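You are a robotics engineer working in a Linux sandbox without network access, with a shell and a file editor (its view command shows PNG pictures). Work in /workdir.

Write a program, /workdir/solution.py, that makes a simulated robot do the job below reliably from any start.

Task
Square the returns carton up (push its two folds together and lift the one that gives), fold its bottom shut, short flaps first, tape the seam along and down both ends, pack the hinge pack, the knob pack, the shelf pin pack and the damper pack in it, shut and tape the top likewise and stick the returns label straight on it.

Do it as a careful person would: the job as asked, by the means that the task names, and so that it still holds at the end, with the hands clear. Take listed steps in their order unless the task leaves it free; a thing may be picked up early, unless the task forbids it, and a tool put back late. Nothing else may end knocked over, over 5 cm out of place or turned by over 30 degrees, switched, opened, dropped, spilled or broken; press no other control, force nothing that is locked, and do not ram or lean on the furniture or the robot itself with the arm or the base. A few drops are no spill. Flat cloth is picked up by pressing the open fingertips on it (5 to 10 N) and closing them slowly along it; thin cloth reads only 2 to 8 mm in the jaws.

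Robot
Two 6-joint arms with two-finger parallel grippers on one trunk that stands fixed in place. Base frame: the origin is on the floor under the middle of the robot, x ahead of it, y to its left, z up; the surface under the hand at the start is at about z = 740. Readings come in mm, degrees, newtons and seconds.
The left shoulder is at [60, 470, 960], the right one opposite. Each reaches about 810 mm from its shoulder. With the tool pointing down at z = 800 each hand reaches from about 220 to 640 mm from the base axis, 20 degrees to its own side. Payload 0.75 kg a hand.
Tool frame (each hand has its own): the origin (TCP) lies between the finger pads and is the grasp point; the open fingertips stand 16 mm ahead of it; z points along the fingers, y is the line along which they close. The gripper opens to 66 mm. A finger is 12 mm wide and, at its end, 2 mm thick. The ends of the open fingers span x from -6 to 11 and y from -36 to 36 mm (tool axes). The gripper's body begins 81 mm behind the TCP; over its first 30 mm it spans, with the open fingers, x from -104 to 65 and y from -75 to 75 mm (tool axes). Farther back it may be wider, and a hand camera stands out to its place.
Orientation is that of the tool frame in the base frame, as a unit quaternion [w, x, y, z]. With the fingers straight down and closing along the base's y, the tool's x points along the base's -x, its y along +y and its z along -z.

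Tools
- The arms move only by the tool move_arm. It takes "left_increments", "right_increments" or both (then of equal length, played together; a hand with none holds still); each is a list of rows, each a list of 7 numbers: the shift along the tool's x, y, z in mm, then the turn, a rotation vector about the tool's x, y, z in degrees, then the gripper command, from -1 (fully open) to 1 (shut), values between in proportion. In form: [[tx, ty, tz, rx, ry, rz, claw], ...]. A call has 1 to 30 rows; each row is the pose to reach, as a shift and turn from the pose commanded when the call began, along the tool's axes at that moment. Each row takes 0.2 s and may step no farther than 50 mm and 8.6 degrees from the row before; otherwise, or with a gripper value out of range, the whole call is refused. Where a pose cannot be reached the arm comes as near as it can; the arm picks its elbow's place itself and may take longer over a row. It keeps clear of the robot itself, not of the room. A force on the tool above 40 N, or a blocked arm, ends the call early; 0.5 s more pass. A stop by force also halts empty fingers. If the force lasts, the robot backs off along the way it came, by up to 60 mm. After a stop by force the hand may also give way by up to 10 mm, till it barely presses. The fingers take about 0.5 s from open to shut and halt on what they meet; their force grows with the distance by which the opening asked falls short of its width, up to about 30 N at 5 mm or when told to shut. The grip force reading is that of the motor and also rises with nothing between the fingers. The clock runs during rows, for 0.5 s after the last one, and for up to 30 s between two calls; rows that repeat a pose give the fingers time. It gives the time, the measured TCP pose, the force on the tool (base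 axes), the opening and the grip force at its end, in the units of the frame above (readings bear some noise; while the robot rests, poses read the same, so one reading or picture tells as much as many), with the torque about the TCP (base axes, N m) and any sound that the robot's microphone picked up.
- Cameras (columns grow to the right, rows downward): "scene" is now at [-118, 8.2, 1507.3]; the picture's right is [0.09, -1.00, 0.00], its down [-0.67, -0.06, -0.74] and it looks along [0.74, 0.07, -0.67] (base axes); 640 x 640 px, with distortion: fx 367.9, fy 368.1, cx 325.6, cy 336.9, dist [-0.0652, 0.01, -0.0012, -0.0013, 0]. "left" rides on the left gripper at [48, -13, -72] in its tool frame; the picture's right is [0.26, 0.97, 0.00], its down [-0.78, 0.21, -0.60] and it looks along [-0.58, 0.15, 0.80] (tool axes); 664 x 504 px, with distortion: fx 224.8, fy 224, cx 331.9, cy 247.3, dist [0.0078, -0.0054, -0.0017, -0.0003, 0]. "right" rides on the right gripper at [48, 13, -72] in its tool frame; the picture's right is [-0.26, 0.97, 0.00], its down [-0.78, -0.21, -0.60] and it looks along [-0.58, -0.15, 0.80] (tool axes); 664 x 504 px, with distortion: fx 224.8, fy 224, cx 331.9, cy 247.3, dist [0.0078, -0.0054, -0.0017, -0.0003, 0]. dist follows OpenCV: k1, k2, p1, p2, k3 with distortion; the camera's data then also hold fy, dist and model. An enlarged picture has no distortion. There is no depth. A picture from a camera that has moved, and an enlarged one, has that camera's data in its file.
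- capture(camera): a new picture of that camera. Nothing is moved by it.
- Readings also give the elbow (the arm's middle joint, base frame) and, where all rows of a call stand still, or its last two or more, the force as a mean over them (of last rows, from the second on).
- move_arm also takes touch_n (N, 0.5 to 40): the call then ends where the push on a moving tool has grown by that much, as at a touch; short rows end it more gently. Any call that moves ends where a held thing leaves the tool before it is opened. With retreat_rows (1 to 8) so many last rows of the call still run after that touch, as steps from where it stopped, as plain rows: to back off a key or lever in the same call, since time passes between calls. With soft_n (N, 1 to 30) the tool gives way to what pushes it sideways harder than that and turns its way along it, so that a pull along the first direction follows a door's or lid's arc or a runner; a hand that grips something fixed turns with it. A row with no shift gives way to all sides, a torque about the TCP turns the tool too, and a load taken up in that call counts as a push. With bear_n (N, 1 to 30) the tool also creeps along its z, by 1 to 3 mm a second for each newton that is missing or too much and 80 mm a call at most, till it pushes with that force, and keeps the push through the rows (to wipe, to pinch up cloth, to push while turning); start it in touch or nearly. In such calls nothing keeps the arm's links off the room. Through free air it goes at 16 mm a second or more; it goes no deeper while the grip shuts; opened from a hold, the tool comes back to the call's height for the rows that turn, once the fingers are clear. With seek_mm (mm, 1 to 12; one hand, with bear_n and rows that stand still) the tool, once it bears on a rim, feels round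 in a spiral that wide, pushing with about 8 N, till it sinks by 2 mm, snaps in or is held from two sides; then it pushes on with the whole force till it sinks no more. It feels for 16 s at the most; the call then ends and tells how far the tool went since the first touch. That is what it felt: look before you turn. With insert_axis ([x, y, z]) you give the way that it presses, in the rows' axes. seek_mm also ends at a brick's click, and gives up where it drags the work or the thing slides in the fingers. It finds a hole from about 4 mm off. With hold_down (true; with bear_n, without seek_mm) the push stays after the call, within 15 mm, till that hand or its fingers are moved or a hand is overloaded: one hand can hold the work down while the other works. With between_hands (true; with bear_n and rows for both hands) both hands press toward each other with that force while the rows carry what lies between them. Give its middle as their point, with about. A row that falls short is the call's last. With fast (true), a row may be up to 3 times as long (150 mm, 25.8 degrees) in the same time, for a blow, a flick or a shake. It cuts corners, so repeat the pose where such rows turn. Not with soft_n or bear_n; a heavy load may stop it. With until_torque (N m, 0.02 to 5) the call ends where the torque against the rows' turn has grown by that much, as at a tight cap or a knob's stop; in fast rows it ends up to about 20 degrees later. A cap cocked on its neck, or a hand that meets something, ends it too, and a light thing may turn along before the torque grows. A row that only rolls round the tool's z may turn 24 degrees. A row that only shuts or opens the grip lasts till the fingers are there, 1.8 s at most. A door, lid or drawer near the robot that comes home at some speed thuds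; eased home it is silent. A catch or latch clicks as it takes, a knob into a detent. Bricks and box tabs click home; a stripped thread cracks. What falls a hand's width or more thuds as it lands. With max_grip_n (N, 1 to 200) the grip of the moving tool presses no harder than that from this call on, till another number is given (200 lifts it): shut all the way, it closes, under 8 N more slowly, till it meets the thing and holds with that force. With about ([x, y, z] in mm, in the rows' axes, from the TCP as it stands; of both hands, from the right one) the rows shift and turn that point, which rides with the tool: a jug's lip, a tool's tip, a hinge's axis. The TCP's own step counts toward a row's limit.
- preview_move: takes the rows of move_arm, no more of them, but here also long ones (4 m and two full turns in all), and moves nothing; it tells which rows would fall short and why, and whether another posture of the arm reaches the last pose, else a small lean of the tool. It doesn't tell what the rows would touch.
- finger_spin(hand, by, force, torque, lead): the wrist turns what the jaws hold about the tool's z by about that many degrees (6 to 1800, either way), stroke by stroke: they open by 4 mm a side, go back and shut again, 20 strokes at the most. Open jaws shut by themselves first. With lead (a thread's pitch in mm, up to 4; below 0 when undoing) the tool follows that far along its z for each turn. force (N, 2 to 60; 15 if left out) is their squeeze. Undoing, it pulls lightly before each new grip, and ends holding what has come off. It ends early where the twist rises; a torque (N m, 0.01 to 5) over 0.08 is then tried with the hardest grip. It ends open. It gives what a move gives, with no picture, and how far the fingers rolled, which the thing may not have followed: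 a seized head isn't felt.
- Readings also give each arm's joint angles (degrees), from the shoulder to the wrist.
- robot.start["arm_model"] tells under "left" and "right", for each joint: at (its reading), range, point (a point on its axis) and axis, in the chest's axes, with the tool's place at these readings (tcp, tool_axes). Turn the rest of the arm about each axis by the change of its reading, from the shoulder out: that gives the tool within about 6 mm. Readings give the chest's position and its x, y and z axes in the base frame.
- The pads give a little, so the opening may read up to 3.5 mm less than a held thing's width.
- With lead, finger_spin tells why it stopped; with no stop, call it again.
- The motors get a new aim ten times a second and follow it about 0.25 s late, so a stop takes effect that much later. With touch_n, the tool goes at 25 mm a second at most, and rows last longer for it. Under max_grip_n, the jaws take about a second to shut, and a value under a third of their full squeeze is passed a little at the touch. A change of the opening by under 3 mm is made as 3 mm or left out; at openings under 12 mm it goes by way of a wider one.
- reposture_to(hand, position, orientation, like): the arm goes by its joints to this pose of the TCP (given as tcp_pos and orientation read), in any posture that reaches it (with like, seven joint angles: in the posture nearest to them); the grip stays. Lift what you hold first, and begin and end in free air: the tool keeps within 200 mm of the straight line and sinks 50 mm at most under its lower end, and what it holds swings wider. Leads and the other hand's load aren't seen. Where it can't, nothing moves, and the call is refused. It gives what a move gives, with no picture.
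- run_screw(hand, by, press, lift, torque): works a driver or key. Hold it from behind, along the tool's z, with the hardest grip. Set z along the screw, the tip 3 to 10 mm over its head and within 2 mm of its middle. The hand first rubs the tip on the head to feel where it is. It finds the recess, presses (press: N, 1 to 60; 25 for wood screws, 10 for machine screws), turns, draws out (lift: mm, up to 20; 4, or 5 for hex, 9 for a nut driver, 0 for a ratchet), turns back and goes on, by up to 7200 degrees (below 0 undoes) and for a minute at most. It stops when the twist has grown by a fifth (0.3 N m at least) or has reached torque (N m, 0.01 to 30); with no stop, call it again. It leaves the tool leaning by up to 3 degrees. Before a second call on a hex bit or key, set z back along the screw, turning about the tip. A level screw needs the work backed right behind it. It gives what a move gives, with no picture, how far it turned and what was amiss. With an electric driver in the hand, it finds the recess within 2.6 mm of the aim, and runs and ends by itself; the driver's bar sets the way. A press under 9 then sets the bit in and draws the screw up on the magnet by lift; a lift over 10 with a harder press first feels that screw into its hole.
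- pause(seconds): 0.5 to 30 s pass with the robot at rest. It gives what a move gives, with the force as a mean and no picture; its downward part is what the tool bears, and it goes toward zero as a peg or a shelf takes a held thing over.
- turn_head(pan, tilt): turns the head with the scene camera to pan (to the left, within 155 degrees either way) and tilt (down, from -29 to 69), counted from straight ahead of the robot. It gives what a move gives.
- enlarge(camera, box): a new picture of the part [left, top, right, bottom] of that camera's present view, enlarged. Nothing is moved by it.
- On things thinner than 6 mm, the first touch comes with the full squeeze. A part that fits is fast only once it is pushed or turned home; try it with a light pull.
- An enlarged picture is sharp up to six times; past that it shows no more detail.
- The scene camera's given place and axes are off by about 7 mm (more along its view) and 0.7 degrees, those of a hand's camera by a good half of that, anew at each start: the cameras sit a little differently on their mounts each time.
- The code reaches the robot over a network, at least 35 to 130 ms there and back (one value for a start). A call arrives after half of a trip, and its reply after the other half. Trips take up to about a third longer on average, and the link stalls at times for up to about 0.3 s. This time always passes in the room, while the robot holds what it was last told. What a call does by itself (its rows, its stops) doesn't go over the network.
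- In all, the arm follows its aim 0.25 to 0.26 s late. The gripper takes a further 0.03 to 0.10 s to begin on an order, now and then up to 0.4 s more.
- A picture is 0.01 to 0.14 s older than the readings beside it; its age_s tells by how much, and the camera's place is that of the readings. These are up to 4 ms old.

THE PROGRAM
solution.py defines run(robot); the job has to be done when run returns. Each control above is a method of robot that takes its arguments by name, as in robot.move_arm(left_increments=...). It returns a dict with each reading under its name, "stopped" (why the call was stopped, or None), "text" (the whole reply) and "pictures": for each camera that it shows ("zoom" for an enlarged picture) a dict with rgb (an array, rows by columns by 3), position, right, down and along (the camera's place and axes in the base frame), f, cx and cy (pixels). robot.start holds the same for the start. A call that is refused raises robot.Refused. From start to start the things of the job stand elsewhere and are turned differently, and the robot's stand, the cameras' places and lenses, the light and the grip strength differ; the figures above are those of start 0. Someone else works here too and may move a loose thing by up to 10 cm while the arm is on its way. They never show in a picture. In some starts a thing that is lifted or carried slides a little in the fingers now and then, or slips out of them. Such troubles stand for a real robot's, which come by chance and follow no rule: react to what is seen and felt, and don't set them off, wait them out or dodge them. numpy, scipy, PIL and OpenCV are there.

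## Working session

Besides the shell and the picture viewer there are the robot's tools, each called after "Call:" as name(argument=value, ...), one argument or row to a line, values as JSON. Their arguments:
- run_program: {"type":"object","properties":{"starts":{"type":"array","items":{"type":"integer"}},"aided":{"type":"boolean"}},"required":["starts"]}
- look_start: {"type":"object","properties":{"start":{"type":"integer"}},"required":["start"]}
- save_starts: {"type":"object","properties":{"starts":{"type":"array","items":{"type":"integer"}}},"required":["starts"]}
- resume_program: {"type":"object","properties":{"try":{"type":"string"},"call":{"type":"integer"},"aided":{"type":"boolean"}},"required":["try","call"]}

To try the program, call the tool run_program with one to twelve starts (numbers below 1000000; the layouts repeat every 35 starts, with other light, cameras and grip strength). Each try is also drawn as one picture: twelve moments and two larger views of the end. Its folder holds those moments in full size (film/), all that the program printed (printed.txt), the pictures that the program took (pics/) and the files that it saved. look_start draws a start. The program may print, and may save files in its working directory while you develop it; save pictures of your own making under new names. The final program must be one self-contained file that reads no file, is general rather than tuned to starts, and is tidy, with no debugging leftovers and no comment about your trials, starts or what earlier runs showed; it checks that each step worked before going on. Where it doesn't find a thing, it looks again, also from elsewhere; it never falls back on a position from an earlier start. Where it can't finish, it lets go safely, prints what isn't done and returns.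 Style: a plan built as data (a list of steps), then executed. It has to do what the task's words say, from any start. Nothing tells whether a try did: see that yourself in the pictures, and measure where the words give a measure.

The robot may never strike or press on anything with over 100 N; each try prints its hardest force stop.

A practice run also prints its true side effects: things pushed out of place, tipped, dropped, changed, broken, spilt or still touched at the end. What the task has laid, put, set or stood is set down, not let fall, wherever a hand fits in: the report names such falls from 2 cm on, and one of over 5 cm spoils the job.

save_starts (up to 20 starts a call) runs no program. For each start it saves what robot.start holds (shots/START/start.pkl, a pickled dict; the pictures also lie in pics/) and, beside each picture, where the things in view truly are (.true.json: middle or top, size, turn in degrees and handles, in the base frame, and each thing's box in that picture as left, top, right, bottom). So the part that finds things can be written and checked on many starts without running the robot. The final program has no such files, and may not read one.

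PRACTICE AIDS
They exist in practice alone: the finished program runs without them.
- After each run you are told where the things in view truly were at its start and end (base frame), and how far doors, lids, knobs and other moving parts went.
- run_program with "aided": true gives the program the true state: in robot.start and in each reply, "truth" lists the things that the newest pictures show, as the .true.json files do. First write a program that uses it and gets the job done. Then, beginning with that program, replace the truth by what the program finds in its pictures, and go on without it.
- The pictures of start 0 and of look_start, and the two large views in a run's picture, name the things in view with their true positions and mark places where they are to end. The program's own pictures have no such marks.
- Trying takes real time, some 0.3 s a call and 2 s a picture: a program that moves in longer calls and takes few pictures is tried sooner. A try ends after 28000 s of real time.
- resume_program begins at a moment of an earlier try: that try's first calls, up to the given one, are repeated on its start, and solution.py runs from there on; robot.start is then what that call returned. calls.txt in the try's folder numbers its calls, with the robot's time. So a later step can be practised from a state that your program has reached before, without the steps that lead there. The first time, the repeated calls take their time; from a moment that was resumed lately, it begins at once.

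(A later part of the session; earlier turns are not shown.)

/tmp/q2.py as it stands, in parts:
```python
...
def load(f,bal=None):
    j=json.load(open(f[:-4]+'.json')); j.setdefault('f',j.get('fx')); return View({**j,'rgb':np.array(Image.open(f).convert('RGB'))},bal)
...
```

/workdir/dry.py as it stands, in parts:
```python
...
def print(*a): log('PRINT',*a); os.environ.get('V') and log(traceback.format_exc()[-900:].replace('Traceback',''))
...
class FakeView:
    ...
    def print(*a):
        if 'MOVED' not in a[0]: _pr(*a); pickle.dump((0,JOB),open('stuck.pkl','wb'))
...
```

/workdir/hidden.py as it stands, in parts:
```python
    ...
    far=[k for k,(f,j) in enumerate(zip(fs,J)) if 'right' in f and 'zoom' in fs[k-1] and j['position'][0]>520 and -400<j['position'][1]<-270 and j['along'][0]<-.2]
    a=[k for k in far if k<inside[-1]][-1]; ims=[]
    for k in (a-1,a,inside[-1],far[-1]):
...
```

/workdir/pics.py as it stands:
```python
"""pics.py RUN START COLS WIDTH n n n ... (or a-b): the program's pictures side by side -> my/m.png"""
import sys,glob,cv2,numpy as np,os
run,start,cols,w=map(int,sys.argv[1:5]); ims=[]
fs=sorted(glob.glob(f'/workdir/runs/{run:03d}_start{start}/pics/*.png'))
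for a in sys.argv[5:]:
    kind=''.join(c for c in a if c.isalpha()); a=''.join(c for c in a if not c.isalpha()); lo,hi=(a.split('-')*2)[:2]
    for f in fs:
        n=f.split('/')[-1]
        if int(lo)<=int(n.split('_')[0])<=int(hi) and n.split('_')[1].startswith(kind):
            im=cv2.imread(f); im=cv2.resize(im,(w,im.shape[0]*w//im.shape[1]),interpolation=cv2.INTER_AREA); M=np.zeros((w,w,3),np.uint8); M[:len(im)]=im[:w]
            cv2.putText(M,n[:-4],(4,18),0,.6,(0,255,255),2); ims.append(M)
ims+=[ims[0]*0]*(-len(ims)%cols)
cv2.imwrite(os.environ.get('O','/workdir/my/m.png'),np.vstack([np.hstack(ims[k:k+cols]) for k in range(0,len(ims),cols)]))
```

View /workdir/runs/119_start343/film.png

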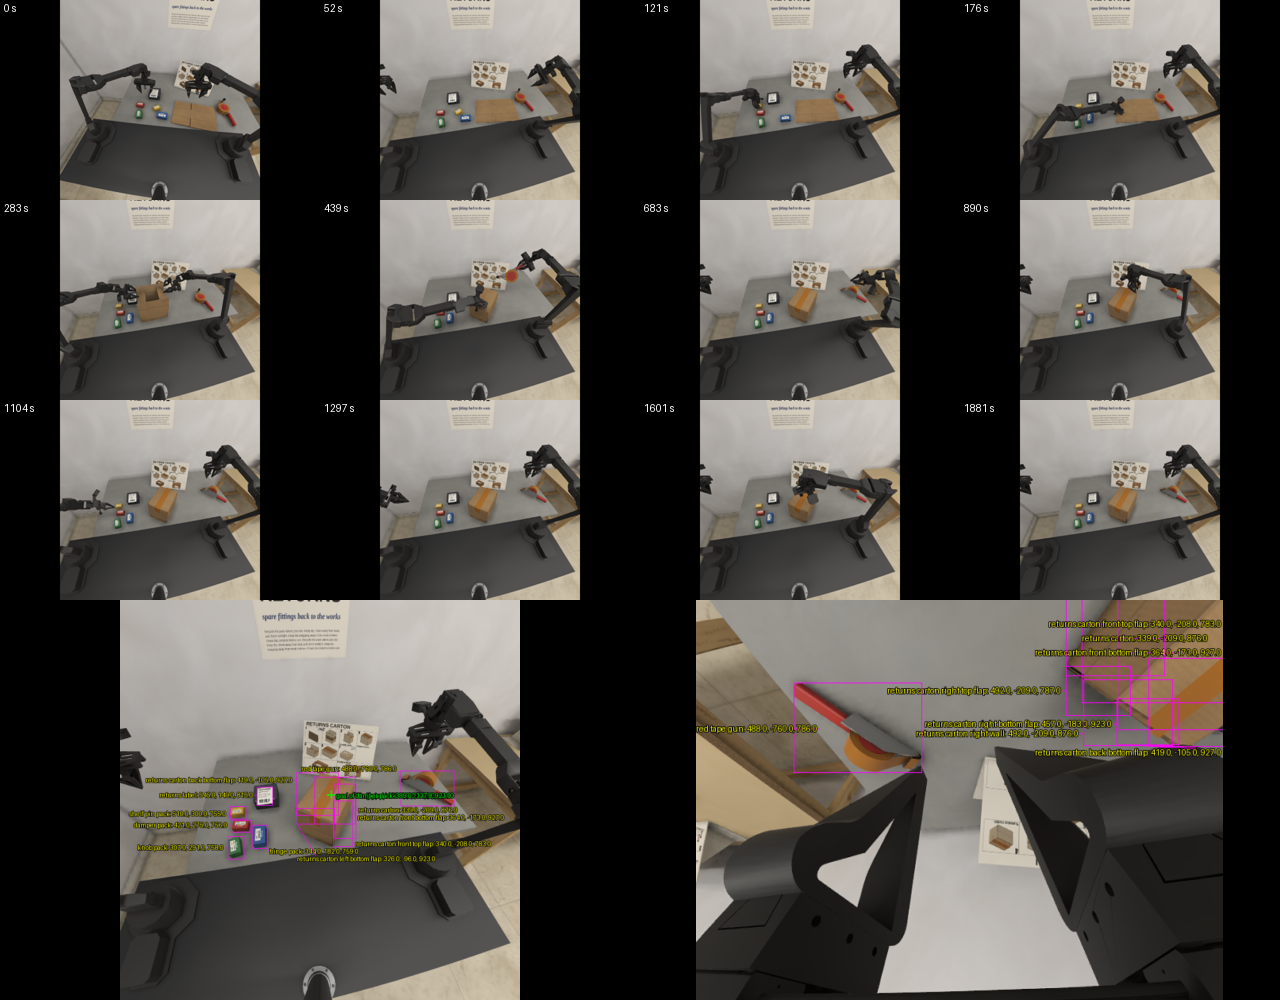

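```bash
cd /workdir && O=/workdir/my/g343.png python3 pics.py 119 343 3 500 265 287 291 320 322 325 329 331; sed -n 215,246p runs/119_start343/calls.txt | tr '\n' ';'; echo; cat prog/80_tape.py | sed -n 1,215p; sed -n 1,32p prog/30_things.py; sed -n 88,125p prog/30_things.py
```

```text
215 461.4 s move_arm;216 463.6 s move_arm;217 465.9 s move_arm;218 468.1 s move_arm;219 474.3 s move_arm;220 476.9 s move_arm;221 479.6 s move_arm;222 482.2 s move_arm;223 484.8 s move_arm;224 487.8 s move_arm;225 490.0 s move_arm;226 490.1 s enlarge;227 490.2 s capture;228 491.8 s move_arm;229 493.6 s move_arm;230 495.5 s move_arm;231 497.3 s move_arm;232 498.7 s move_arm;233 500.1 s move_arm;234 501.9 s move_arm;235 505.5 s move_arm;236 507.3 s move_arm;237 513.7 s move_arm;238 520.1 s move_arm;239 520.9 s reposture_to;240 521.8 s reposture_to;241 526.4 s move_arm;242 527.2 s reposture_to;243 531.0 s move_arm;244 534.8 s move_arm;245 535.6 s reposture_to;246 535.7 s enlarge;
# ---------------------------------------------------------------------- tape

GRIP_POINT = vec(3, 0, 4)  # where the gun's handle lies between the pads
GUN_SPACE = vec(460, -620, TABLE)  # with its roll about here, the right hand can grip the gun however it is turned


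def gun_hold(lean):
    """The tool's pose in the gun's frame, leaning back along the handle."""
    return placing(GRIP_POINT, (-182, HANDLE_AT[1], -8), leaning(lean) @ turn(180 * Z))


def roomiest(rig, choices, way):
    """The first choice with which the right hand's way to the gun is clear, or else the clearest; and its room."""
    rooms = [min(rig.room_for("right", way(choice), ["table", "tape gun"], 44), 10) for choice in choices]
    return choices[np.argmax(rooms)], max(rooms)


def best_hold(rig, gun):
    """The hold by which the gun is best lifted from this pose, and the room that it leaves."""
    return roomiest(rig, [gun_hold(lean) for lean in (28, 36, 44, 20)], lambda hold: [gun @ hold + 120 * Z, gun @ hold])


def free_gun(job):
    """Finds the gun; where its handle cannot be gripped, the fingertips first slide it into the open by its roll."""
    rig = job.rig
    for _ in range(4):
        rig.travel("right", REST)
        gun = job.find("tape gun")
        if best_hold(rig, gun)[1] > 3:
            return gun
        top = gun @ (ROLL_AT + 24 * Z)
        shift, heading = (GUN_SPACE - top) * (1, 1, 0), angle_of(*(top - rig.right.shoulder)[:2])
        touches = [placing(TIP, top, turn((heading + aside) * Z) @ leaning(lean))
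                   for lean in (0, 15, -15, 25, 35, 45, 50) for aside in (0, 35, -35)]
        ways = [(touch, touch + shift * min(length / norm(shift), 1)) for length in (120, 50) for touch in touches]
        drag(rig, 44, 9, right=roomiest(rig, ways, lambda way: [way[0] + 50 * Z, *way, way[1] + 60 * Z])[0])
    raise Trouble("the tape gun's handle cannot be got at")


def see_gun(job):
    """Finds the gun on the table, at last from right over its handle; gives the hold by which it can be taken."""
    rig, gun = job.rig, free_gun(job)
    for _ in range(3):
        hold = best_hold(rig, gun)[0]
        rig.travel("right", gun @ hold + 80 * Z, [gun @ hold], opening=44)
        above, expected = rig.right.target, gun
        gun = job.find("tape gun", rig.look("right"))
        if apart(gun, expected) < 30 and apart(rig.right.target, above) < 1:
            return hold
    raise Trouble("the tape gun is not where it seems to be")


def take_gun(job):
    """Lifts the gun by its handle, lets it settle in the fingers and sees how it then lies there."""
    rig, hold = job.rig, see_gun(job)
    grasp, job.gun_home = job.places["tape gun"] @ hold, job.gun_home or job.places["tape gun"]
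    rig.move(speed=80, dwell=1, right=[grasp + 60 * Z, grasp])
    rig.grip(right=0)
    if abs(rig.width("right") - HANDLE[1]) > 6:
        raise Trouble("the right hand has missed the tape gun's handle")
    job.note_held("right", "tape gun", hold)
    rig.move(speed=80, dwell=3, right=grasp + 120 * Z)
    rig.grip(15, right=0)
    rig.call("pause", seconds=1)
    rig.grip(right=0)
    see_gun_in_hand(job)


def see_gun_in_hand(job):
    """Finds how the gun lies in the fingers, where its weight turns it."""
    rig, hold = job.rig, gun_hold(48)
    views = [rig.look(at=rig.right.pose @ hold.inverse @ ROLL_AT, span=450), rig.look("right")]

    def sights(change):
        gun = rig.right.pose @ hold.nudged(change).inverse
        return [(view, moved(gun, shape), colour) for view in views
                for shape, colour in ((GUN_SHAPE, "warm"), (GUN_REDS, "red"))]

    change, edges, _ = fit_outlines(sights, (6, 1, 5, 1.5, 12, 4), (40, 24, 12, 6, 3))
    if edges < 50:
        raise Trouble("the tape gun does not lie in the hand as it should")
    job.note_held("right", "tape gun", hold.nudged(change))


def put_gun_back(job):
    """Lays the gun down where it was taken from, the last of the way by feel: it may have slid in the fingers."""
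    rig, home = job.rig, job.gun_home
    pose = home @ (gun_hold(35) - 8 * X)  # the gun slides forward as it lies down
    rig.travel("right", pose + 110 * Z, [pose])
    rig.move(speed=60, right=pose + 27 * Z)
    job.note_empty("right")
    for height in range(24, -1, -3):
        rig.move(speed=60, right=pose + height * Z)
        if rig.right.pose.p[2] - rig.right.target.p[2] > 2.5:
            break
    rig.move(right=rig.right.pose)
    rig.grip(right=44)
    job.note("tape gun", home)
    rig.move(right=pose + 90 * Z)


def roller(job, x, z, tilt, force=0 * X, y=0, pry=0):
    """The right hand with the gun's roller at a place on the carton.

    The long handle pries the jaws open and so turns in them; the hand makes up for it by the angle `pry`.
    """
    pose, hold = job.carton.pose, job.held["right"][1]
    tool = pose @ Pose((x, y, z), axes(-Y, x=cos(tilt) * X - sin(tilt) * Z)) @ hold
    way = np.sign(np.cross(hold.inverse.p, force @ pose.R.T @ tool.R)[2])
    return Press(tool @ Pose(R=turn(way * pry * Z)), pose.R @ force, hold.inverse.p)


def stroke(job, places, force, y=0, pressing=False):
    """Rolls tape on through places (x, z, tilt), and once more if it is not heard to come off the roll.

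    Gives the angle by which the gun has pried.
    """
    rig, clear, pry = job.rig, np.r_[-12 * unit(force)[::2], 0], 0
    silent = set(range(1, len(places)))
    for again in range(3):
        if again:
            rig.move(speed=70, right=[roller(job, *places[-1]), roller(job, *places[-1] + clear)])
        if again or not pressing:
            rig.move(speed=70, right=roller(job, *places[0] + clear))
            see_gun_in_hand(job)
            width = rig.width("right")
            rig.move(speed=40, right=[roller(job, *places[0] + clear, y=y), roller(job, *places[0], y=y)])
            rig.move(speed=40, right=roller(job, *places[0], force, y))
            pry = 9.5 * np.sqrt(np.clip(rig.width("right") - width - .25, 0, 2)) + 2 * again * bool(force[0])
        for k in range(1, len(places)):
            if force[2]:
                nose = job.held["right"][1].inverse.p
                places[:, 1] += .6 * np.clip((rig.right.pose @ nose - rig.right.target @ nose)[2], -8, 8)
            rig.heard = ""
            rig.move(speed=40, right=roller(job, *places[k], force, y, pry))
            silent -= {k} if "rip" in rig.heard else set()
        if not silent:
            break
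    return pry


def run_gun(job):
    """Rolls the tape up the far end, along the seam and down the near end, while the left hand holds the flaps."""
    rig, pose = job.rig, job.carton.pose
    end, top, tail = END + ROLLER, TOP + ROLLER, 7 if job.packed else -2
    on_seam = pose @ placing(TIP, (-76, 0, TOP), leaning(38))
    beside = pose @ placing(TIP, (-40, 60, TOP), axes((.5, -.87, -1.05), x=Z))
    rig.travel("left", on_seam + 75 * Z, [on_seam], opening=OPEN)
    job.check_carton()
    rig.move(speed=60, dwell=1, left=Press(on_seam, -16 * Z))
    if (pose.inverse @ rig.left.pose @ TIP)[2] > TOP + 10:
        raise Trouble("the flaps do not go flat")
    job.note_carton(job.carton.but(upper=90))

    rig.travel("right", roller(job, end + 35, 30, 98), [roller(job, 0, top, 75), roller(job, -end, 0, 38)])
    rig.move(left=Press(on_seam, pose.R @ (2, 0, -20)))
    stroke(job, vec((end, tail, 110), (end, 42, 106)), -7 * X, -3)
    rig.move(speed=60, right=[roller(job, end + 6, 44, 104), roller(job, end + 6, top + 12, 94)],
             left=Press(on_seam, -18 * Z))
    stroke(job, np.linspace((114, top, 80), (34, top, 78), 3), -9 * Z, 3)

    rig.move(speed=80, left=[on_seam, on_seam + pose.R @ (-20, 0, 50)])
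    rig.travel("left", beside + 50 * Z, [beside], opening=0)
    rig.move(speed=60, left=[beside, Press(beside, -18 * Z)])
    level = (pose.inverse @ rig.right.target @ job.held["right"][1].inverse).p[2]
    stroke(job, np.linspace((34, level, 78), (-116, level, 66), 4), -9 * Z, 3, pressing=True)
    rig.move(speed=60, right=[roller(job, -116, level + 8, 62), roller(job, -end - 12, level + 8, 40)],
             left=Press(beside, pose.R @ (-2, 0, -18)))
    pry = stroke(job, vec((-end, 33, 24), (-end, tail, 27)), 7 * X, 2)

    rig.heard = ""
    for tilt in (40, 46, 51, 56, 61):  # tips the blade into the tape
        if "snap" not in rig.heard:
            rig.move(speed=50, right=roller(job, -END - max(ROLLER, 29 * sin(tilt - 24.4)), tail, tilt, 6 * X, 2, pry))
    rig.move(speed=50, right=roller(job, -end - 10, tail, 50), left=Press(beside, -18 * Z))
    rig.move(speed=80, right=[roller(job, -end - 45, 10, 56), roller(job, -end - 45, 60, 60, y=-170)])
    rig.move(left=[beside, beside + pose.R @ (0, 40, 60)])


def bare_part(job):
    """The part of the seam or of its ends that the tape doesn't cover, if any."""
    rig, pose = job.rig, job.see_carton().pose
    tails = {end: [(end * END, y, z) for z in range(22, 48, 5) for y in (-7, 7)] for end in ENDS.values()}
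    near = rig.last_view
    rig.travel("right", pose @ Pose((190, -30, 60), axes((-.2, .3, -1), x=X)), opening=44)
    parts = (("seam", near, SEAM), ("near end", near, tails[-1]), ("far end", rig.look("right"), tails[1]))
    return next((part for part, view, points in parts if view.shows("tape", pose @ points).mean() < .85), None)


def tape(job):
    """Tapes the seam along and down both ends, and leaves the gun in its place."""
    if not job.again or bare_part(job):
        take_gun(job)
        if (job.held["right"][1] @ GRIP_POINT)[2] > 1:  # it has slid toward the fingertips
            put_gun_back(job)
            take_gun(job)
        job.see_carton()
        run_gun(job)
        put_gun_back(job)
        part = bare_part(job)
        if part:
            raise Trouble(f"the tape does not cover the {part}")
    for _ in range(3):
        see_gun(job)
        if apart(job.places["tape gun"] @ Pose(ROLL_AT), job.gun_home @ Pose(ROLL_AT)) < 35:
            return
        take_gun(job)
        put_gun_back(job)
    raise Trouble("the tape gun does not stay in its place")


# --------------------------------------------------------------------- label

def laying(label, hold):
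    """The hand that holds a label: over the place where it goes, at that place, and clear of it again."""
# -------------------------------------------------------------------- things

LENGTH, WIDTH, HEIGHT, CARD, FLAP = 240.0, 170.0, 101.0, 3.6, 86.5  # of the carton, inside
END, SIDE, TOP = vec(LENGTH, WIDTH, HEIGHT) / 2 + CARD  # its outer faces, from its middle
SEAM = [(x, y, TOP) for x in range(-114, 115, 6) for y in (-7, 7)]  # points that the tape covers
FLAT = 2.0  # the angle between the walls of the flat carton
LYING = axes(-X, x=-Y)  # on a long wall, with its bottom toward the robot

PACKS = {  # colour, size
    "hinge pack": ("blue", vec(95, 55, 38)),
    "knob pack": ("green", vec(80, 50, 36)),
    "shelf pin pack": ("yellow", vec(65, 45, 30)),
    "damper pack": ("red", vec(75, 45, 32)),
}

# The gun's frame: origin in the roller's middle, x from the handle to the nose, z along the roller.
ROLLER, ROLL = 12.0, 54.3  # radii
ROLL_AT, HANDLE_AT, HANDLE = vec(-105, 58.3, 0), vec(-230, 31.5, 0), vec(129.4, 20.4, 30.6)
GUN_SHAPE = [np.vstack([block(HANDLE_AT, HANDLE - 5 * (1 - e)) for e in np.eye(3)]), drum(ROLL_AT, ROLL, 48)]
GUN_REDS = [GUN_SHAPE[0], drum(ROLL_AT + 24 * Z, 37, 1)]  # the handle and the roll's core
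GUN_LEVEL = TABLE + 29

LABEL = vec(114, 76, .4)  # its x runs from the free end into the feeder
LABEL_SHAPE = [block((0, 0, 0), LABEL)]
LABEL_LEVEL = TABLE + 75

FINGER = np.array([(-1.4, 0, 15.2), (8, 0, 15.2), (-1.4, 2, 15.2), (8, 2, 15.2),
                   (-14.3, 3.2, -22), (12, 3.2, -22), (-10, 17.6, -22), (15.8, 17.6, -22)]) + Y * OPEN / 2

FURNITURE = {
    "table": [(Pose((600, 0, TABLE - 100)), (1200, 2400, 200))],
    "stand": [(Pose((-117, 0, 773)), (600, 1240, 116))] + [(Pose((40, y, 880)), (190, 170, 200)) for y in (470, -470)],
    def sought(self, view):
        """A carton like this one, wherever in the view it is; None if there is none."""
        pose = find_on_table(view, moved(self.pose.inverse, self.shape), "brown", self.pose, range(-80, 81, 10))
        return pose and self.but(pose=pose)


def has_handle(view, gun):
    return view.shows("red", gun @ [HANDLE_AT + (x, 0, 8) for x in range(-50, 51, 10)]).mean() > .5


def lies_on_feeder(view, label):
    return view.sample(view.value, view.pixels(label @ [(10, -49, 0), (10, 49, 0), (71, 0, 0)]), 1.0).max() < .42


LOOKS = {  # how find_on_table knows each thing
    **{name: dict(shape=[block((0, 0, 0), size)], colour=colour, rest=Pose(Z * (TABLE + size[2] / 2)),
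                  yaws=range(0, 180, 15)) for name, (colour, size) in PACKS.items()},
    "tape gun": dict(shape=GUN_SHAPE, colour="warm", rest=Pose(Z * GUN_LEVEL), yaws=range(0, 360, 8),
                     seed="tape", anchor=ROLL_AT, sign=has_handle),
    "label": dict(shape=LABEL_SHAPE, colour="white", rest=Pose(Z * LABEL_LEVEL), yaws=range(-75, 76, 15),
                  sign=lies_on_feeder),
}

BULKS = {  # boxes (middle, size) that cover each thing, in its own frame
    "tape gun": [(ROLL_AT, (104, 52, 54)), (ROLL_AT, (52, 104, 54)), (ROLL_AT, (82, 82, 54)),
                 (HANDLE_AT, HANDLE), ((-25, 12, 0), (80, 52, 54))],
    "label": [((26, 0, -37.5), (122, 122, 76)), ((0, 0, -3), (116, 80, 8))],
    **{name: [((0, 0, 0), size)] for name, (_, size) in PACKS.items()},
}

LOADS = {  # for each thing that is carried: its weight, where that acts, and balls (x, y, z, radius) that cover it
    "tape gun": (4, vec(-120, 50, 0), np.array(
        [(0, 0, z, 15) for z in (-15, 0, 15)] + [(-30, 15, z, 22) for z in (-9, 9)]
        + [(*(ROLL_AT + 28 * vec(cos(a), sin(a), 0)), 30) for a in range(0, 360, 60)]
        + [(x, 33, 0, 19) for x in range(-280, -160, 28)])),
    "label": (0, vec(0, 0, 0), np.array([(x, y, z, 8) for x, z in ((-48, 0), (-8, -30), (30, -66))
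                                         for y in (-32, 32)])),
    **{name: (1.2, vec(0, 0, 0), np.array([(*(size * (x, y, z)), 0) for x in (-.5, 0, .5) for y in (-.5, 0, .5)
```

View /workdir/my/g343.png

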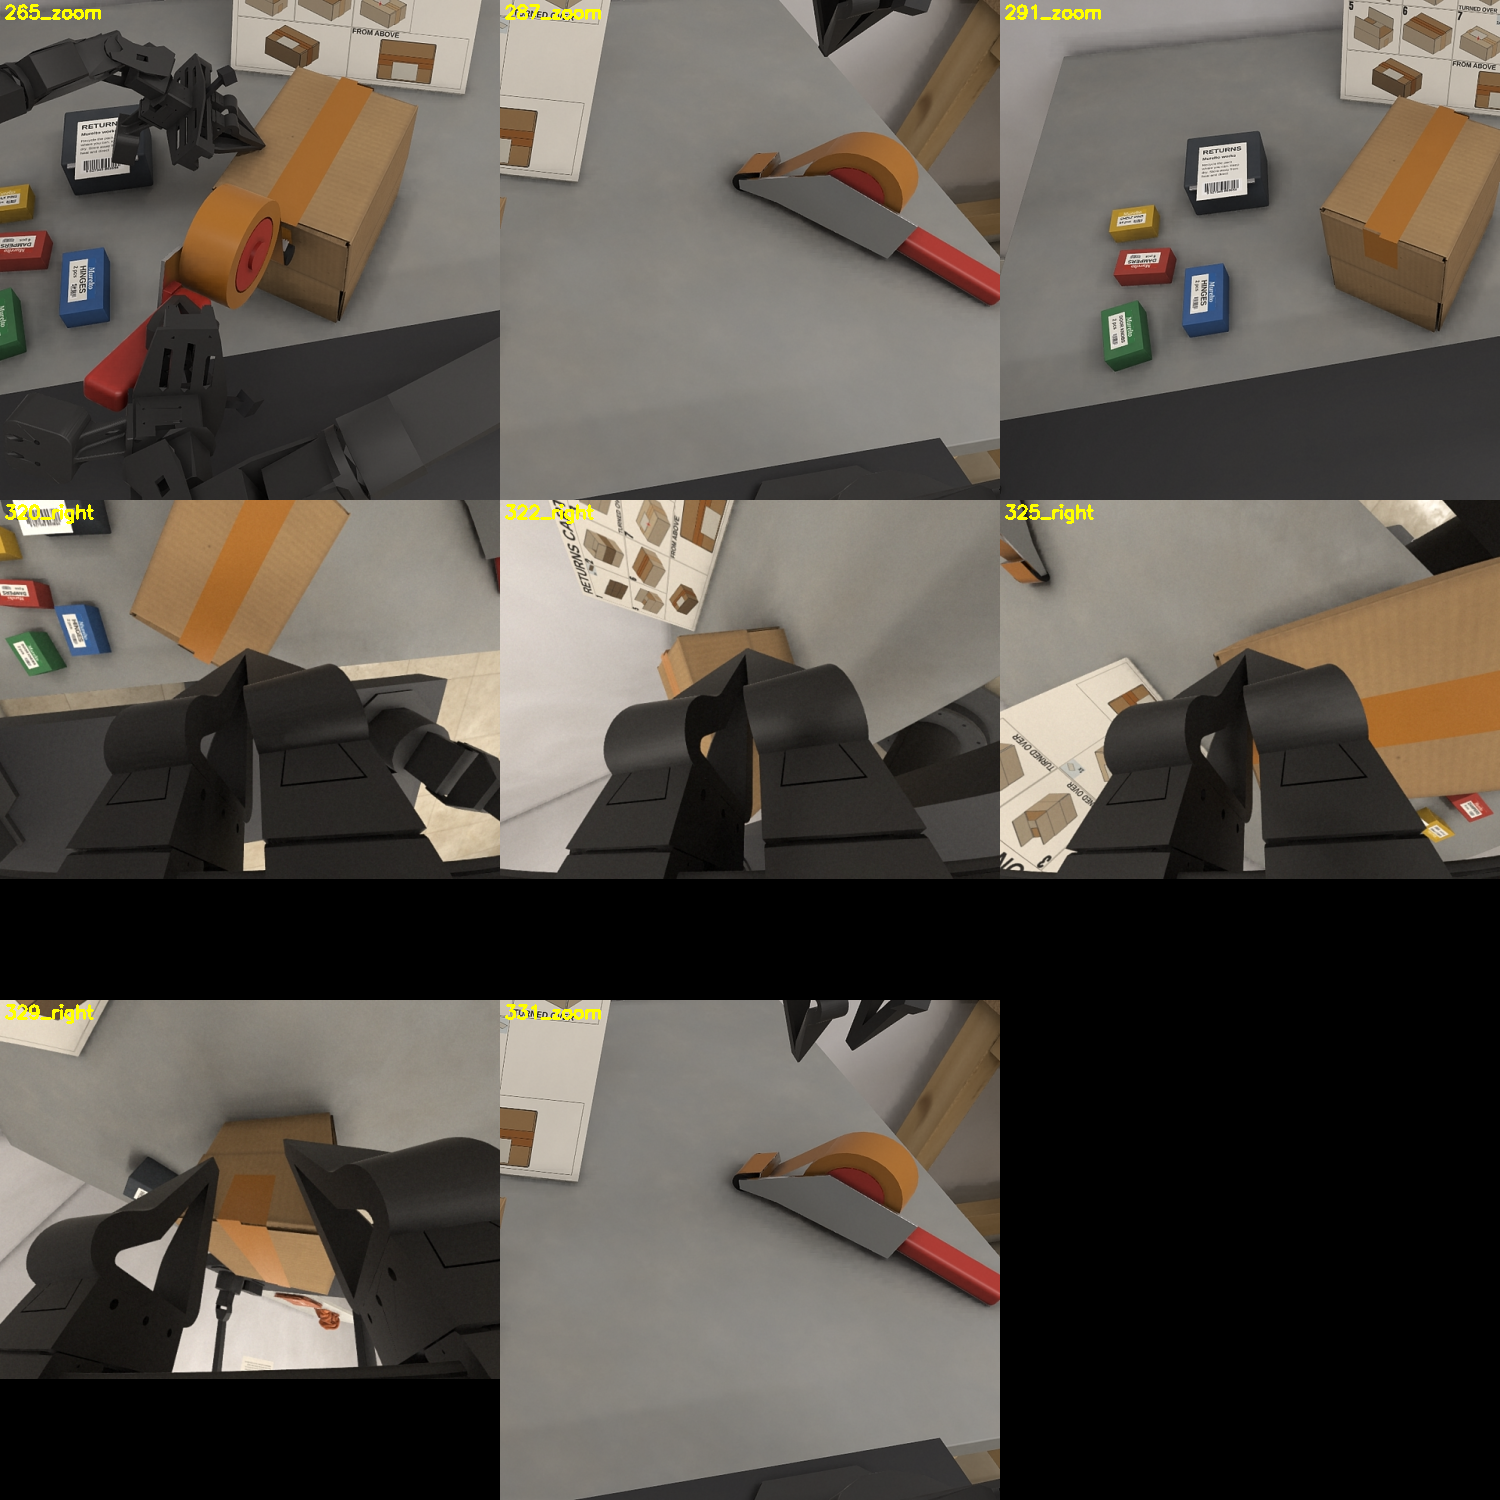

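```bash
cd /workdir && sed -i 's/^    a=\[k for k in far if k<inside/    if not inside: continue\n&/' hidden.py && python3 hidden.py 119 && cp my/m.png my/hidden119.png; sed -n 977,998p solution.py; sed -n 493,532p solution.py; sed -n 349,365p solution.py
```

```text
    def views(self, near, span):
        """Views, made as they are asked for: of a place, with the arms out of the way, and from the hands."""
        rig = self.rig
        yield rig.look(at=near, span=span)
        rig.rest()
        for middle, width in [(near, 1.3 * span)] + TABLE_PARTS:
            yield rig.look(at=middle, span=width)
        for hand in sorted(set(HANDS) - set(self.held)):
            for posture in OUTLOOKS[hand]:
                rig.travel(hand, vec(*posture))
                yield rig.look(hand)
            rig.travel(hand, REST)

    def find(self, name, *views):
        """Finds a thing in the given views, or else in new ones; a doubtful sight counts only in the later ones."""
        near = self.places[name] @ BULKS[name][0][0] if name in self.places else TABLE_PARTS[0][0]
        for k, view in enumerate(chain(views, self.views(near, 520))):
            pose = find_on_table(view, **LOOKS[name], last=self.places.get(name), sure=.8 - .025 * k)
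            if pose:
                return self.note(name, pose)
        raise Trouble(f"the {name} is nowhere to be seen")

def find_on_table(view, shape, colour, rest, yaws, seed=None, anchor=(0, 0, 0), sign=None, last=None, sure=.6):
    """The pose of a thing that lies as `rest` does, but anywhere on the table; None if it isn't seen.

    Each patch of the colour `seed` is tried as the place of the thing's point `anchor`.
    sign(view, pose) has to hold for the pose that is found.  `last` is where the thing was last seen;
    anywhere else, shape and patch have to overlap by the share `sure`.
    """
    def refined(guess, wide):
        return guess.slid(fit_outlines(lambda x: [(view, moved(guess.slid(x), shape), colour)], (40, 40, 30),
                                       (wide, wide, wide // 2, 4, 3))[0])

    def has_sign(pose):
        return not sign or sign(view, pose)

    if last:
        pose = refined(last, 30)
        if view.agreement(moved(pose, shape), colour) > .86 and has_sign(pose):
            return pose
        last = pose if apart(pose, last, 180) < 35 else last
    dark, best = view.mask("dark") > .5, (.6, None)
    patches = view.blobs(colour, convex=len(shape) == 1)
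    for blob in view.blobs(seed) if seed else patches:
        place = view.on_level(np.argwhere(blob).mean(0)[::-1], (rest @ anchor)[2])[0]
        if not (100 < place[0] < 800 and -900 < place[1] < 700):
            continue
        guesses = [placing(anchor, place, turn(yaw * Z) @ rest.R) for yaw in yaws] + [last] * bool(last)
        shadows = [view.silhouette(moved(guess, shape)) for guess in guesses]
        if not .15 < blob.sum() / max(shadows[0].sum(), 1) < 2.5:
            continue

        def overlap(shadow):
            seen = np.any([blob] + [p for p in patches if (p & shadow).sum() > .5 * p.sum()], axis=0)
            return (shadow & seen).sum() / ((shadow | seen).sum() - .7 * (shadow & dark & ~seen).sum())

        fits = [overlap(shadow) + .1 * has_sign(guess) for guess, shadow in zip(guesses, shadows)]
        pose = refined(guesses[np.argmax(fits)], int(np.clip(np.sqrt(blob.sum()) / 5, 6, 40)))
        score = overlap(view.silhouette(moved(pose, shape)))
        if score > best[0] and (score > sure or last and apart(pose, last, 180) < 15) and has_sign(pose):
            best = score, pose
    return best[1]
    def mask(self, colour):
        """From 0 to 1 for each pixel: how far it has this colour."""
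        if colour not in self.masks:
            if colour == "dark":
                found = (self.value < .27) & (self.saturation < .3) | (self.value < .1)
            elif colour == "white":
                table = self.pixels([(x, y, TABLE) for x in range(280, 620, 15) for y in range(-600, 330, 15)])
                value = self.sample(self.value * (self.saturation < .15), table)
                found = (self.saturation < .2) & (self.value > 1.2 * np.median(np.r_[value[value > .28], .5]))
                found = binary_fill_holes(found)
            else:
                first, last, pale, deep = COLOURS[colour]
                found = (((self.hue - first) % 360 < last - first) & (self.value > .1)
                         & (self.saturation > pale) & (self.saturation <= deep))
            self.masks[colour] = cv2.GaussianBlur(found.astype(np.float32), (0, 0), .8)
        return self.masks[colour]
```

View /workdir/my/ends119.png

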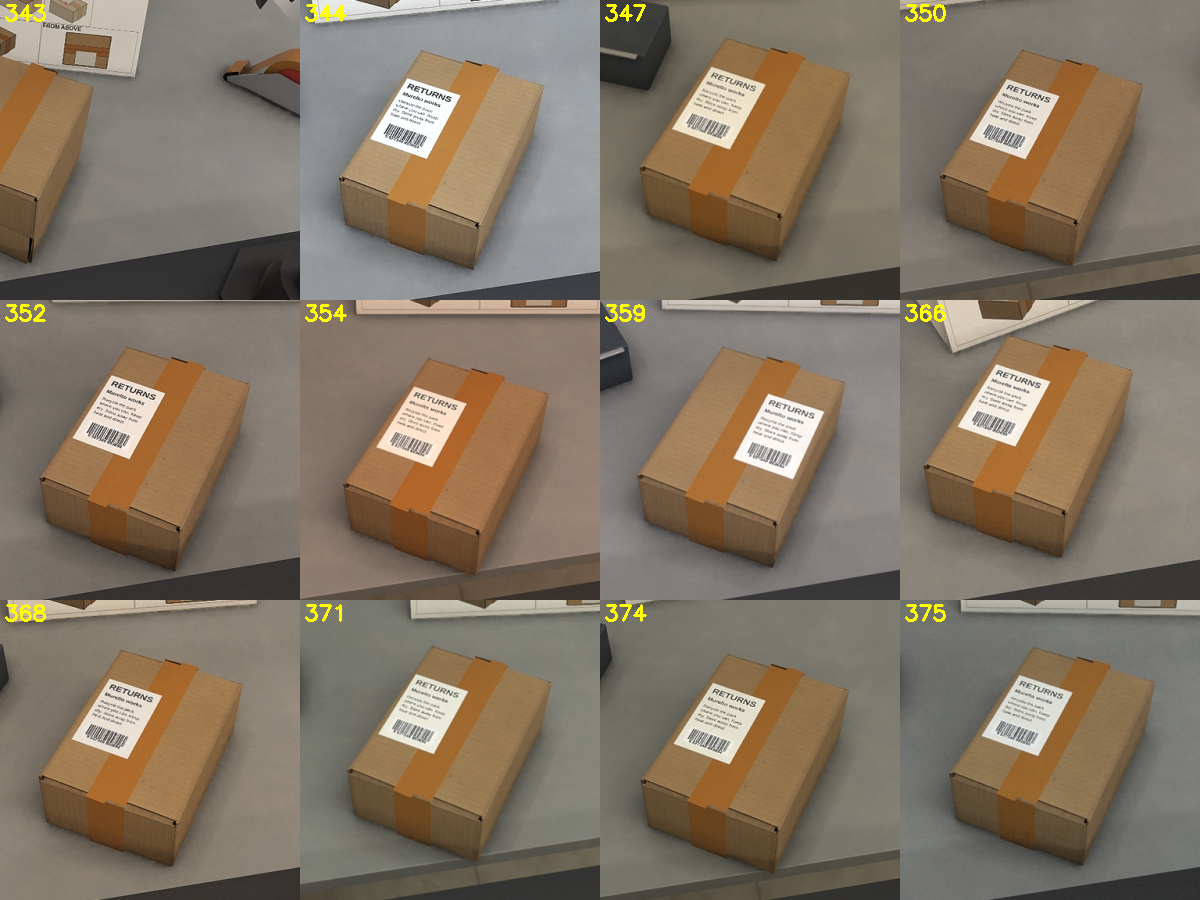

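View /workdir/my/hidden119.png

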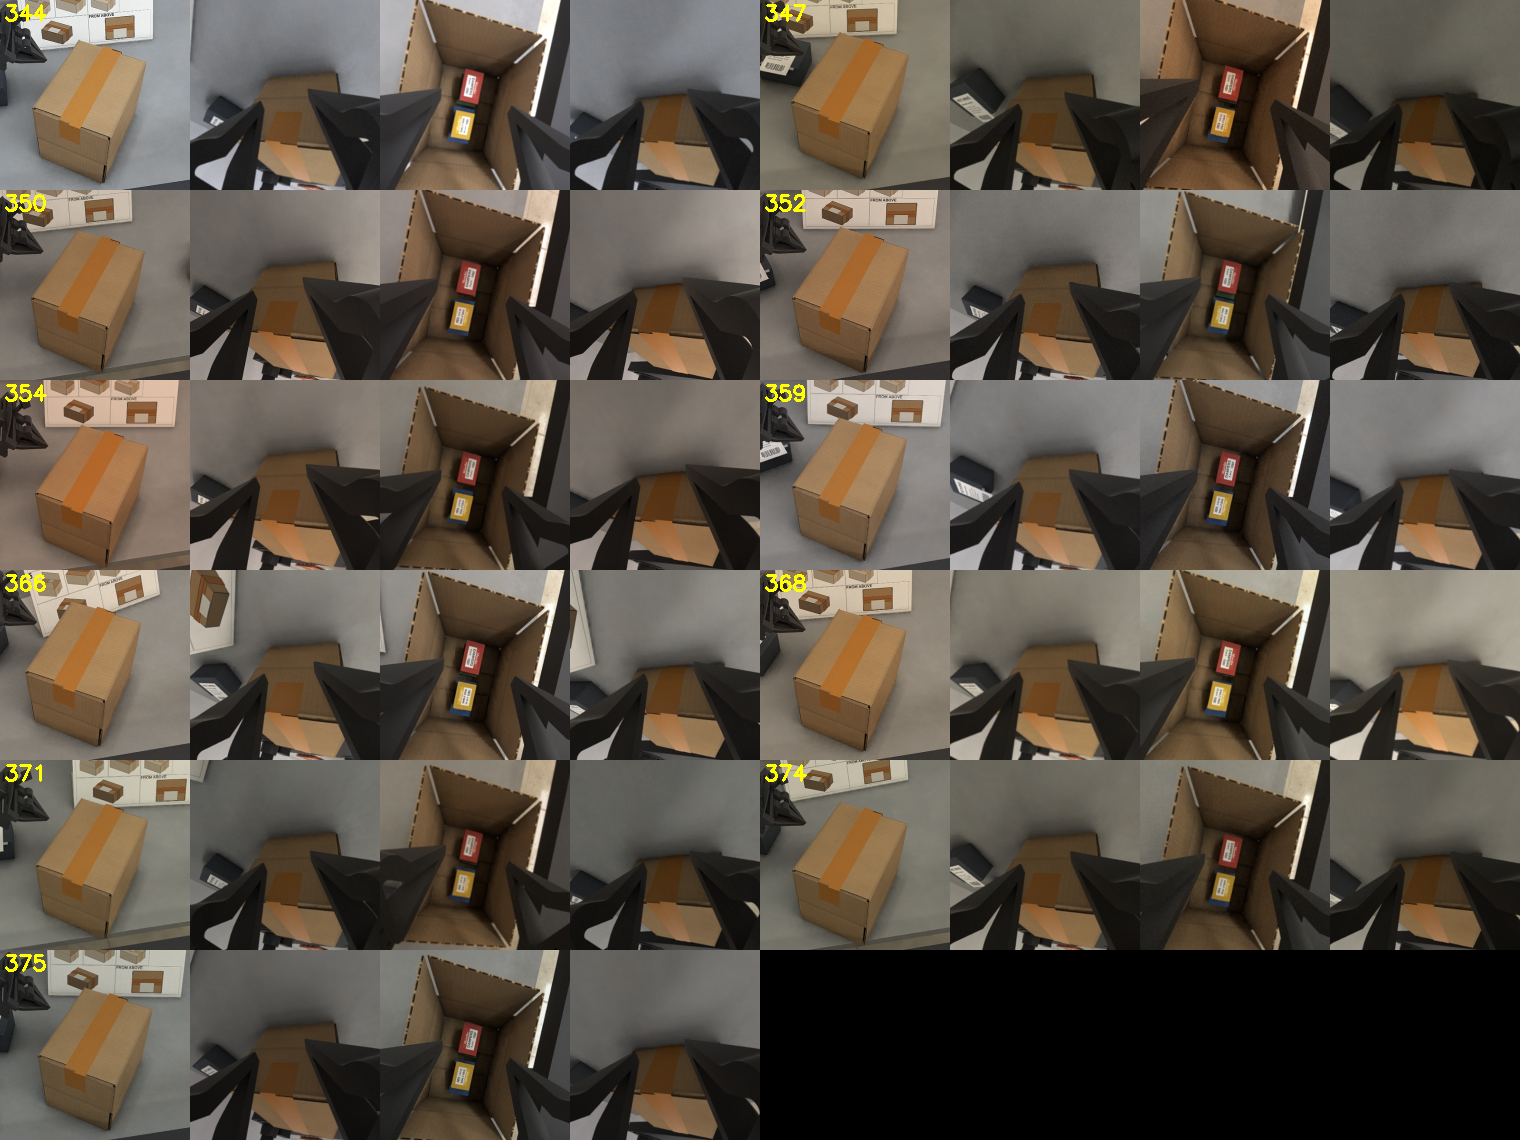

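```bash
cd /workdir && ls -t dev | head -8; for f in $(ls -t dev/*.py | head -6); do [ $(wc -l < $f) -lt 25 ] && echo "--$f" && cat $f; done | cut -c1-220 | head -70; sed -n '/^def run/,$p' dev/harness.py; sed -n 939,954p solution.py; sed -n 898,916p solution.py; python3 -c "
import json;print(json.load(open('runs/119_start343/pics/287_zoom.json')).keys())"
```

```text
r329b.py
r329.py
r334b.py
r334.py
r303c.py
r303b.py
r303.py
short.py
--dev/r329b.py
_exp = experiment
def experiment(job, rig):
    SPY.n = 511
    rig.right.opening = 44; rig.left.opening = 10
    for h in HANDS: rig.relax(h)
    job.packed = {n: Pose((0, 0, -30)) for n in PACKS}
    job.note_carton(Carton(Pose((394, -143, 792), turn(-35 * Z)), 92, vec(90, 90, 90, 90), 90))
    hand, hold, way, *job.label_goal = next(label_ways(job)); log(hand, job.label_goal[0].p)
    _call = Rig.call; once = []
    def call(s, control, **k):   # makes the first move fall short in row 6
        if control == 'move_arm' and not once:
            once.append(1); r = _call(s, control, left_increments=k['left_increments'][:5]); return {**r, 'left hand out of reach': 1}
        return _call(s, control, **k)
    Rig.call = call
    rig.travel('left', REST); log('at', rig.left.joints)
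    look_again(job)
    job.step = [t for t, *_ in PLAN].index('lay the label on the top')
    _exp(job, rig)
--dev/r329.py
def experiment(job, rig):
    SPY.n = 511
    rig.right.opening = 44; rig.left.opening = 10
    for h in HANDS: rig.relax(h)
    job.packed = {n: Pose((0, 0, -30)) for n in PACKS}
    job.note_carton(Carton(Pose((394, -143, 792), turn(-35 * Z)), 92, vec(90, 90, 90, 90), 90))
    _p = Rig.play
    def play(s, rows, *a, **k):
        for h, aims in rows.items():
            log(h, 'from', ints(s.arms[h].aim)); [log('   ', i + 1, ints(q)) for i, q in enumerate(aims)]
            P = s.arms[h].nominal(s.arms[h].aim); steps = [P.inverse @ s.arms[h].nominal(q) for q in aims]
            log(SPY.robot.preview_move(**{h + '_increments': [np.r_[t.p, turn_of(t.R), .7].tolist() for t in steps]})['text'][:500]); SPY.n += 1
        try: _p(s, rows, *a, **k)
        finally: log('now', s.readings['left_joint angles'])
    Rig.play = play
    try: rig.travel('left', REST)
    except Trouble as t: log(t)
--dev/r334b.py
_exp = experiment
def experiment(job, rig):
    SPY.n = 412
    rig.right.opening = rig.width('right'); rig.left.opening = rig.width('left')
    job.gun_home = job.places['tape gun']
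    for h in HANDS: rig.relax(h)
    job.packed = {n: Pose((0, 0, -30)) for n in PACKS}
    job.see_carton(Carton(job.spots['taping'], 92, vec(52, 90, 52, 90), 90))
    _p = put_gun_back
    def p(job):
        log('grip', job.held['right'][1] @ GRIP_POINT)
        _m = Rig.move
        def m(s, *a, **k):
            _m(s, *a, **k); g = SPY.truth['red tape gun']; log(f"   #{SPY.n} z{s.right.target.p[2]:.0f} lag {s.right.pose.p[2] - s.right.target.p[2]:.1f} F{s.readings['right_ft_force'][2]:.0f}", g['centre'], g['tilt'])
        Rig.move = m
        try: _p(job)
        finally: Rig.move = _m
    globals()['put_gun_back'] = p
    job.step = [t for t, *_ in PLAN].index('tape the top'); globals()['UNTIL'] = job.step + 1
    _exp(job, rig)
--dev/r334.py
def experiment(job, rig):
    SPY.n = 468
    rig.right.opening = 0; rig.left.opening = rig.width('left')
    job.gun_home = job.places['tape gun']; job.note_held('right', 'tape gun', gun_hold(48))
    for h in HANDS: rig.relax(h)
    job.packed = {n: Pose((0, 0, -30)) for n in PACKS}
    job.note_carton(Carton(job.spots['taping'], 92, vec(90, 90, 90, 90), 90))
    log('width', rig.width('right'))
    see_gun_in_hand(job); log('grip', job.held['right'][1] @ GRIP_POINT)
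    _m = Rig.move
    def m(s, *a, **k):
def run(robot):
    global SPY, JOB, RIG, UNTIL
    if STATE and robot.start['t'] > 5:
        (n, JOB), UNTIL = min(((pickle.loads(zlib.decompress(base64.b64decode(a))), u) for a, u in STATE), key=lambda s: abs(s[0][1].rig.readings['t'] - robot.start['t']) + norm(np.subtract(s[0][1].rig.readings['left_tcp_pos'], robot.start['left_tcp_pos']))); SPY = Spy(robot, n); JOB.rig.robot = SPY; JOB.rig.read(robot.start)
    else:
        SPY = Spy(robot); JOB = Job(SPY)
    RIG = JOB.rig
    try: experiment(JOB, RIG)
    except Exception:
        log(traceback.format_exc()[-1500:])
        try: pic('fail'); tr()
        except Exception: pass
def strain(arm, q):
    places, ax, links = arm.chain(q)
    t = sum(w * np.cross(ax[1], places[k] + links[k] @ p - places[1])[2] for k, p, w in LINK_WEIGHTS) / 1000
    return -t + (arm.torques(q, -arm.load[0] * Z, arm.load[1])[1] if arm.load else 0)
def carton_truth(T, near=-60):
    P = true_carton(T)
    if P is None: return None
    a = T['returns carton left wall']['now'] if 'returns carton left wall' in T else T.get('returns carton right wall', {'now': 180 - T.get('returns carton back wall', {'now': 90})['now']})['now']
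    if abs(P.R[2, 2]) < .5 or P.p[2] < 780:
        b = T.get('returns carton back wall'); c = T.get('returns carton'); l = T.get('returns carton left wall')
        if c: e = turn(c['yaw'] * Z) @ X; p = np.array(c['centre']) + 85 * cos(a) * e
        elif b and l: e = unit((np.array(b['centre']) - l['centre']) * (1, 1, 0)); p = np.array(b['centre']) - 85 * cos(a) * e
        else: return None
        return Carton(Pose(p, axes(-np.cross(Z, e), x=e)), a)
    g = lambda w, e: T.get(f'returns carton {w} {e} flap', {})
    zs = {e: np.mean([g(w, e)['pivot'][2] for w in ('front', 'back', 'left', 'right') if g(w, e)] or [P.p[2]]) for e in ('top', 'bottom')}
    end = max(zs, key=zs.get); Q = Pose(P.p, turn((wrap(P.yaw - near, 180) + near) * Z)); fl = np.zeros(4)
    mid = lambda w: np.mean([np.array(q) for q in [g(w, 'top').get('pivot'), g(w, 'bottom').get('pivot'), T.get('returns carton' + ('' if w == 'front' else f' {w} wall'), {}).get('centre')] if q is not None] or [np.full(3, np.nan)], 0)
    d, f = mid('right') - mid('left'), mid('back') - mid('front'); corner = a if end == 'bottom' else 180 - a
    if np.isfinite(d).all(): Q = Pose((mid('right') + mid('left')) / 2, turn((wrap(angle_of(*d[:2]) - near, 180) + near) * Z))
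    elif np.isfinite(f).all(): Q = Pose((mid('back') + mid('front')) / 2, turn((wrap(angle_of(*f[:2]) - corner - near, 180) + near) * Z))
    for w in ('front', 'back', 'left', 'right'):
        if g(w, end): fl[int(round(angle_of(*(Q.inverse @ g(w, end)['pivot'])[:2]) / 90) + 1) % 4] = g(w, end)['now']
    out = Carton(Q, corner, fl, 0 if P.p[2] > 830 else 90); out.tilt = np.degrees(np.arccos(min(1, abs(P.R[2, 2])))); out.z = P.p[2]
    return out
class Job:
    """The robot and what is known of the things on the table."""

    def __init__(self, robot):
        self.rig = Rig(robot)
        self.carton = None
        self.places = {}  # the poses of the other things
        self.held = {}  # for a hand: the thing in it, and the tool's pose in that thing's frame
        self.parked = set()  # the packs that have been put aside
        self.packed = {}  # the poses of the packs in the carton, in its frame
        self.pile_heights = {}  # how high each of them is
        self.label_goal = None  # where the label goes, and the hand and the poses that press it on
        self.gun_home = None  # where the tape gun was first taken from
        self.spots = {}  # where the carton is worked on
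        self.again = False  # whether the present step has been tried before

    def look(self, camera="scene", at=None, span=500):
        """A new view; with `at`, of the scene camera enlarged to show `span` mm around that place."""
        if at is None:
            view = View(self.call("capture", camera=camera)["pictures"][camera])
        else:
            whole = self.overview
            size = len(whole.value)
            half = min(span / 2 * whole.lens[0, 0] / (whole.pose.inverse @ at)[2], size / 2)
            middle = np.clip(whole.pixels(at), half, size - half)
            box = [int(edge) for edge in np.r_[middle - half, middle + half]]
            view = View(self.call("enlarge", camera=camera, box=box)["pictures"]["zoom"], whole.balance)
        if camera == "scene":
            view.pose = view.told.nudged(self.head_error)
            self.overview = view if at is None else self.overview
        elif self.arms[camera].camera:
            view.pose = self.arms[camera].pose @ self.arms[camera].camera
        self.last_view = view
        return view

dict_keys(['position', 'right', 'down', 'along', 'f', 'cx', 'cy', 'age_s'])
```

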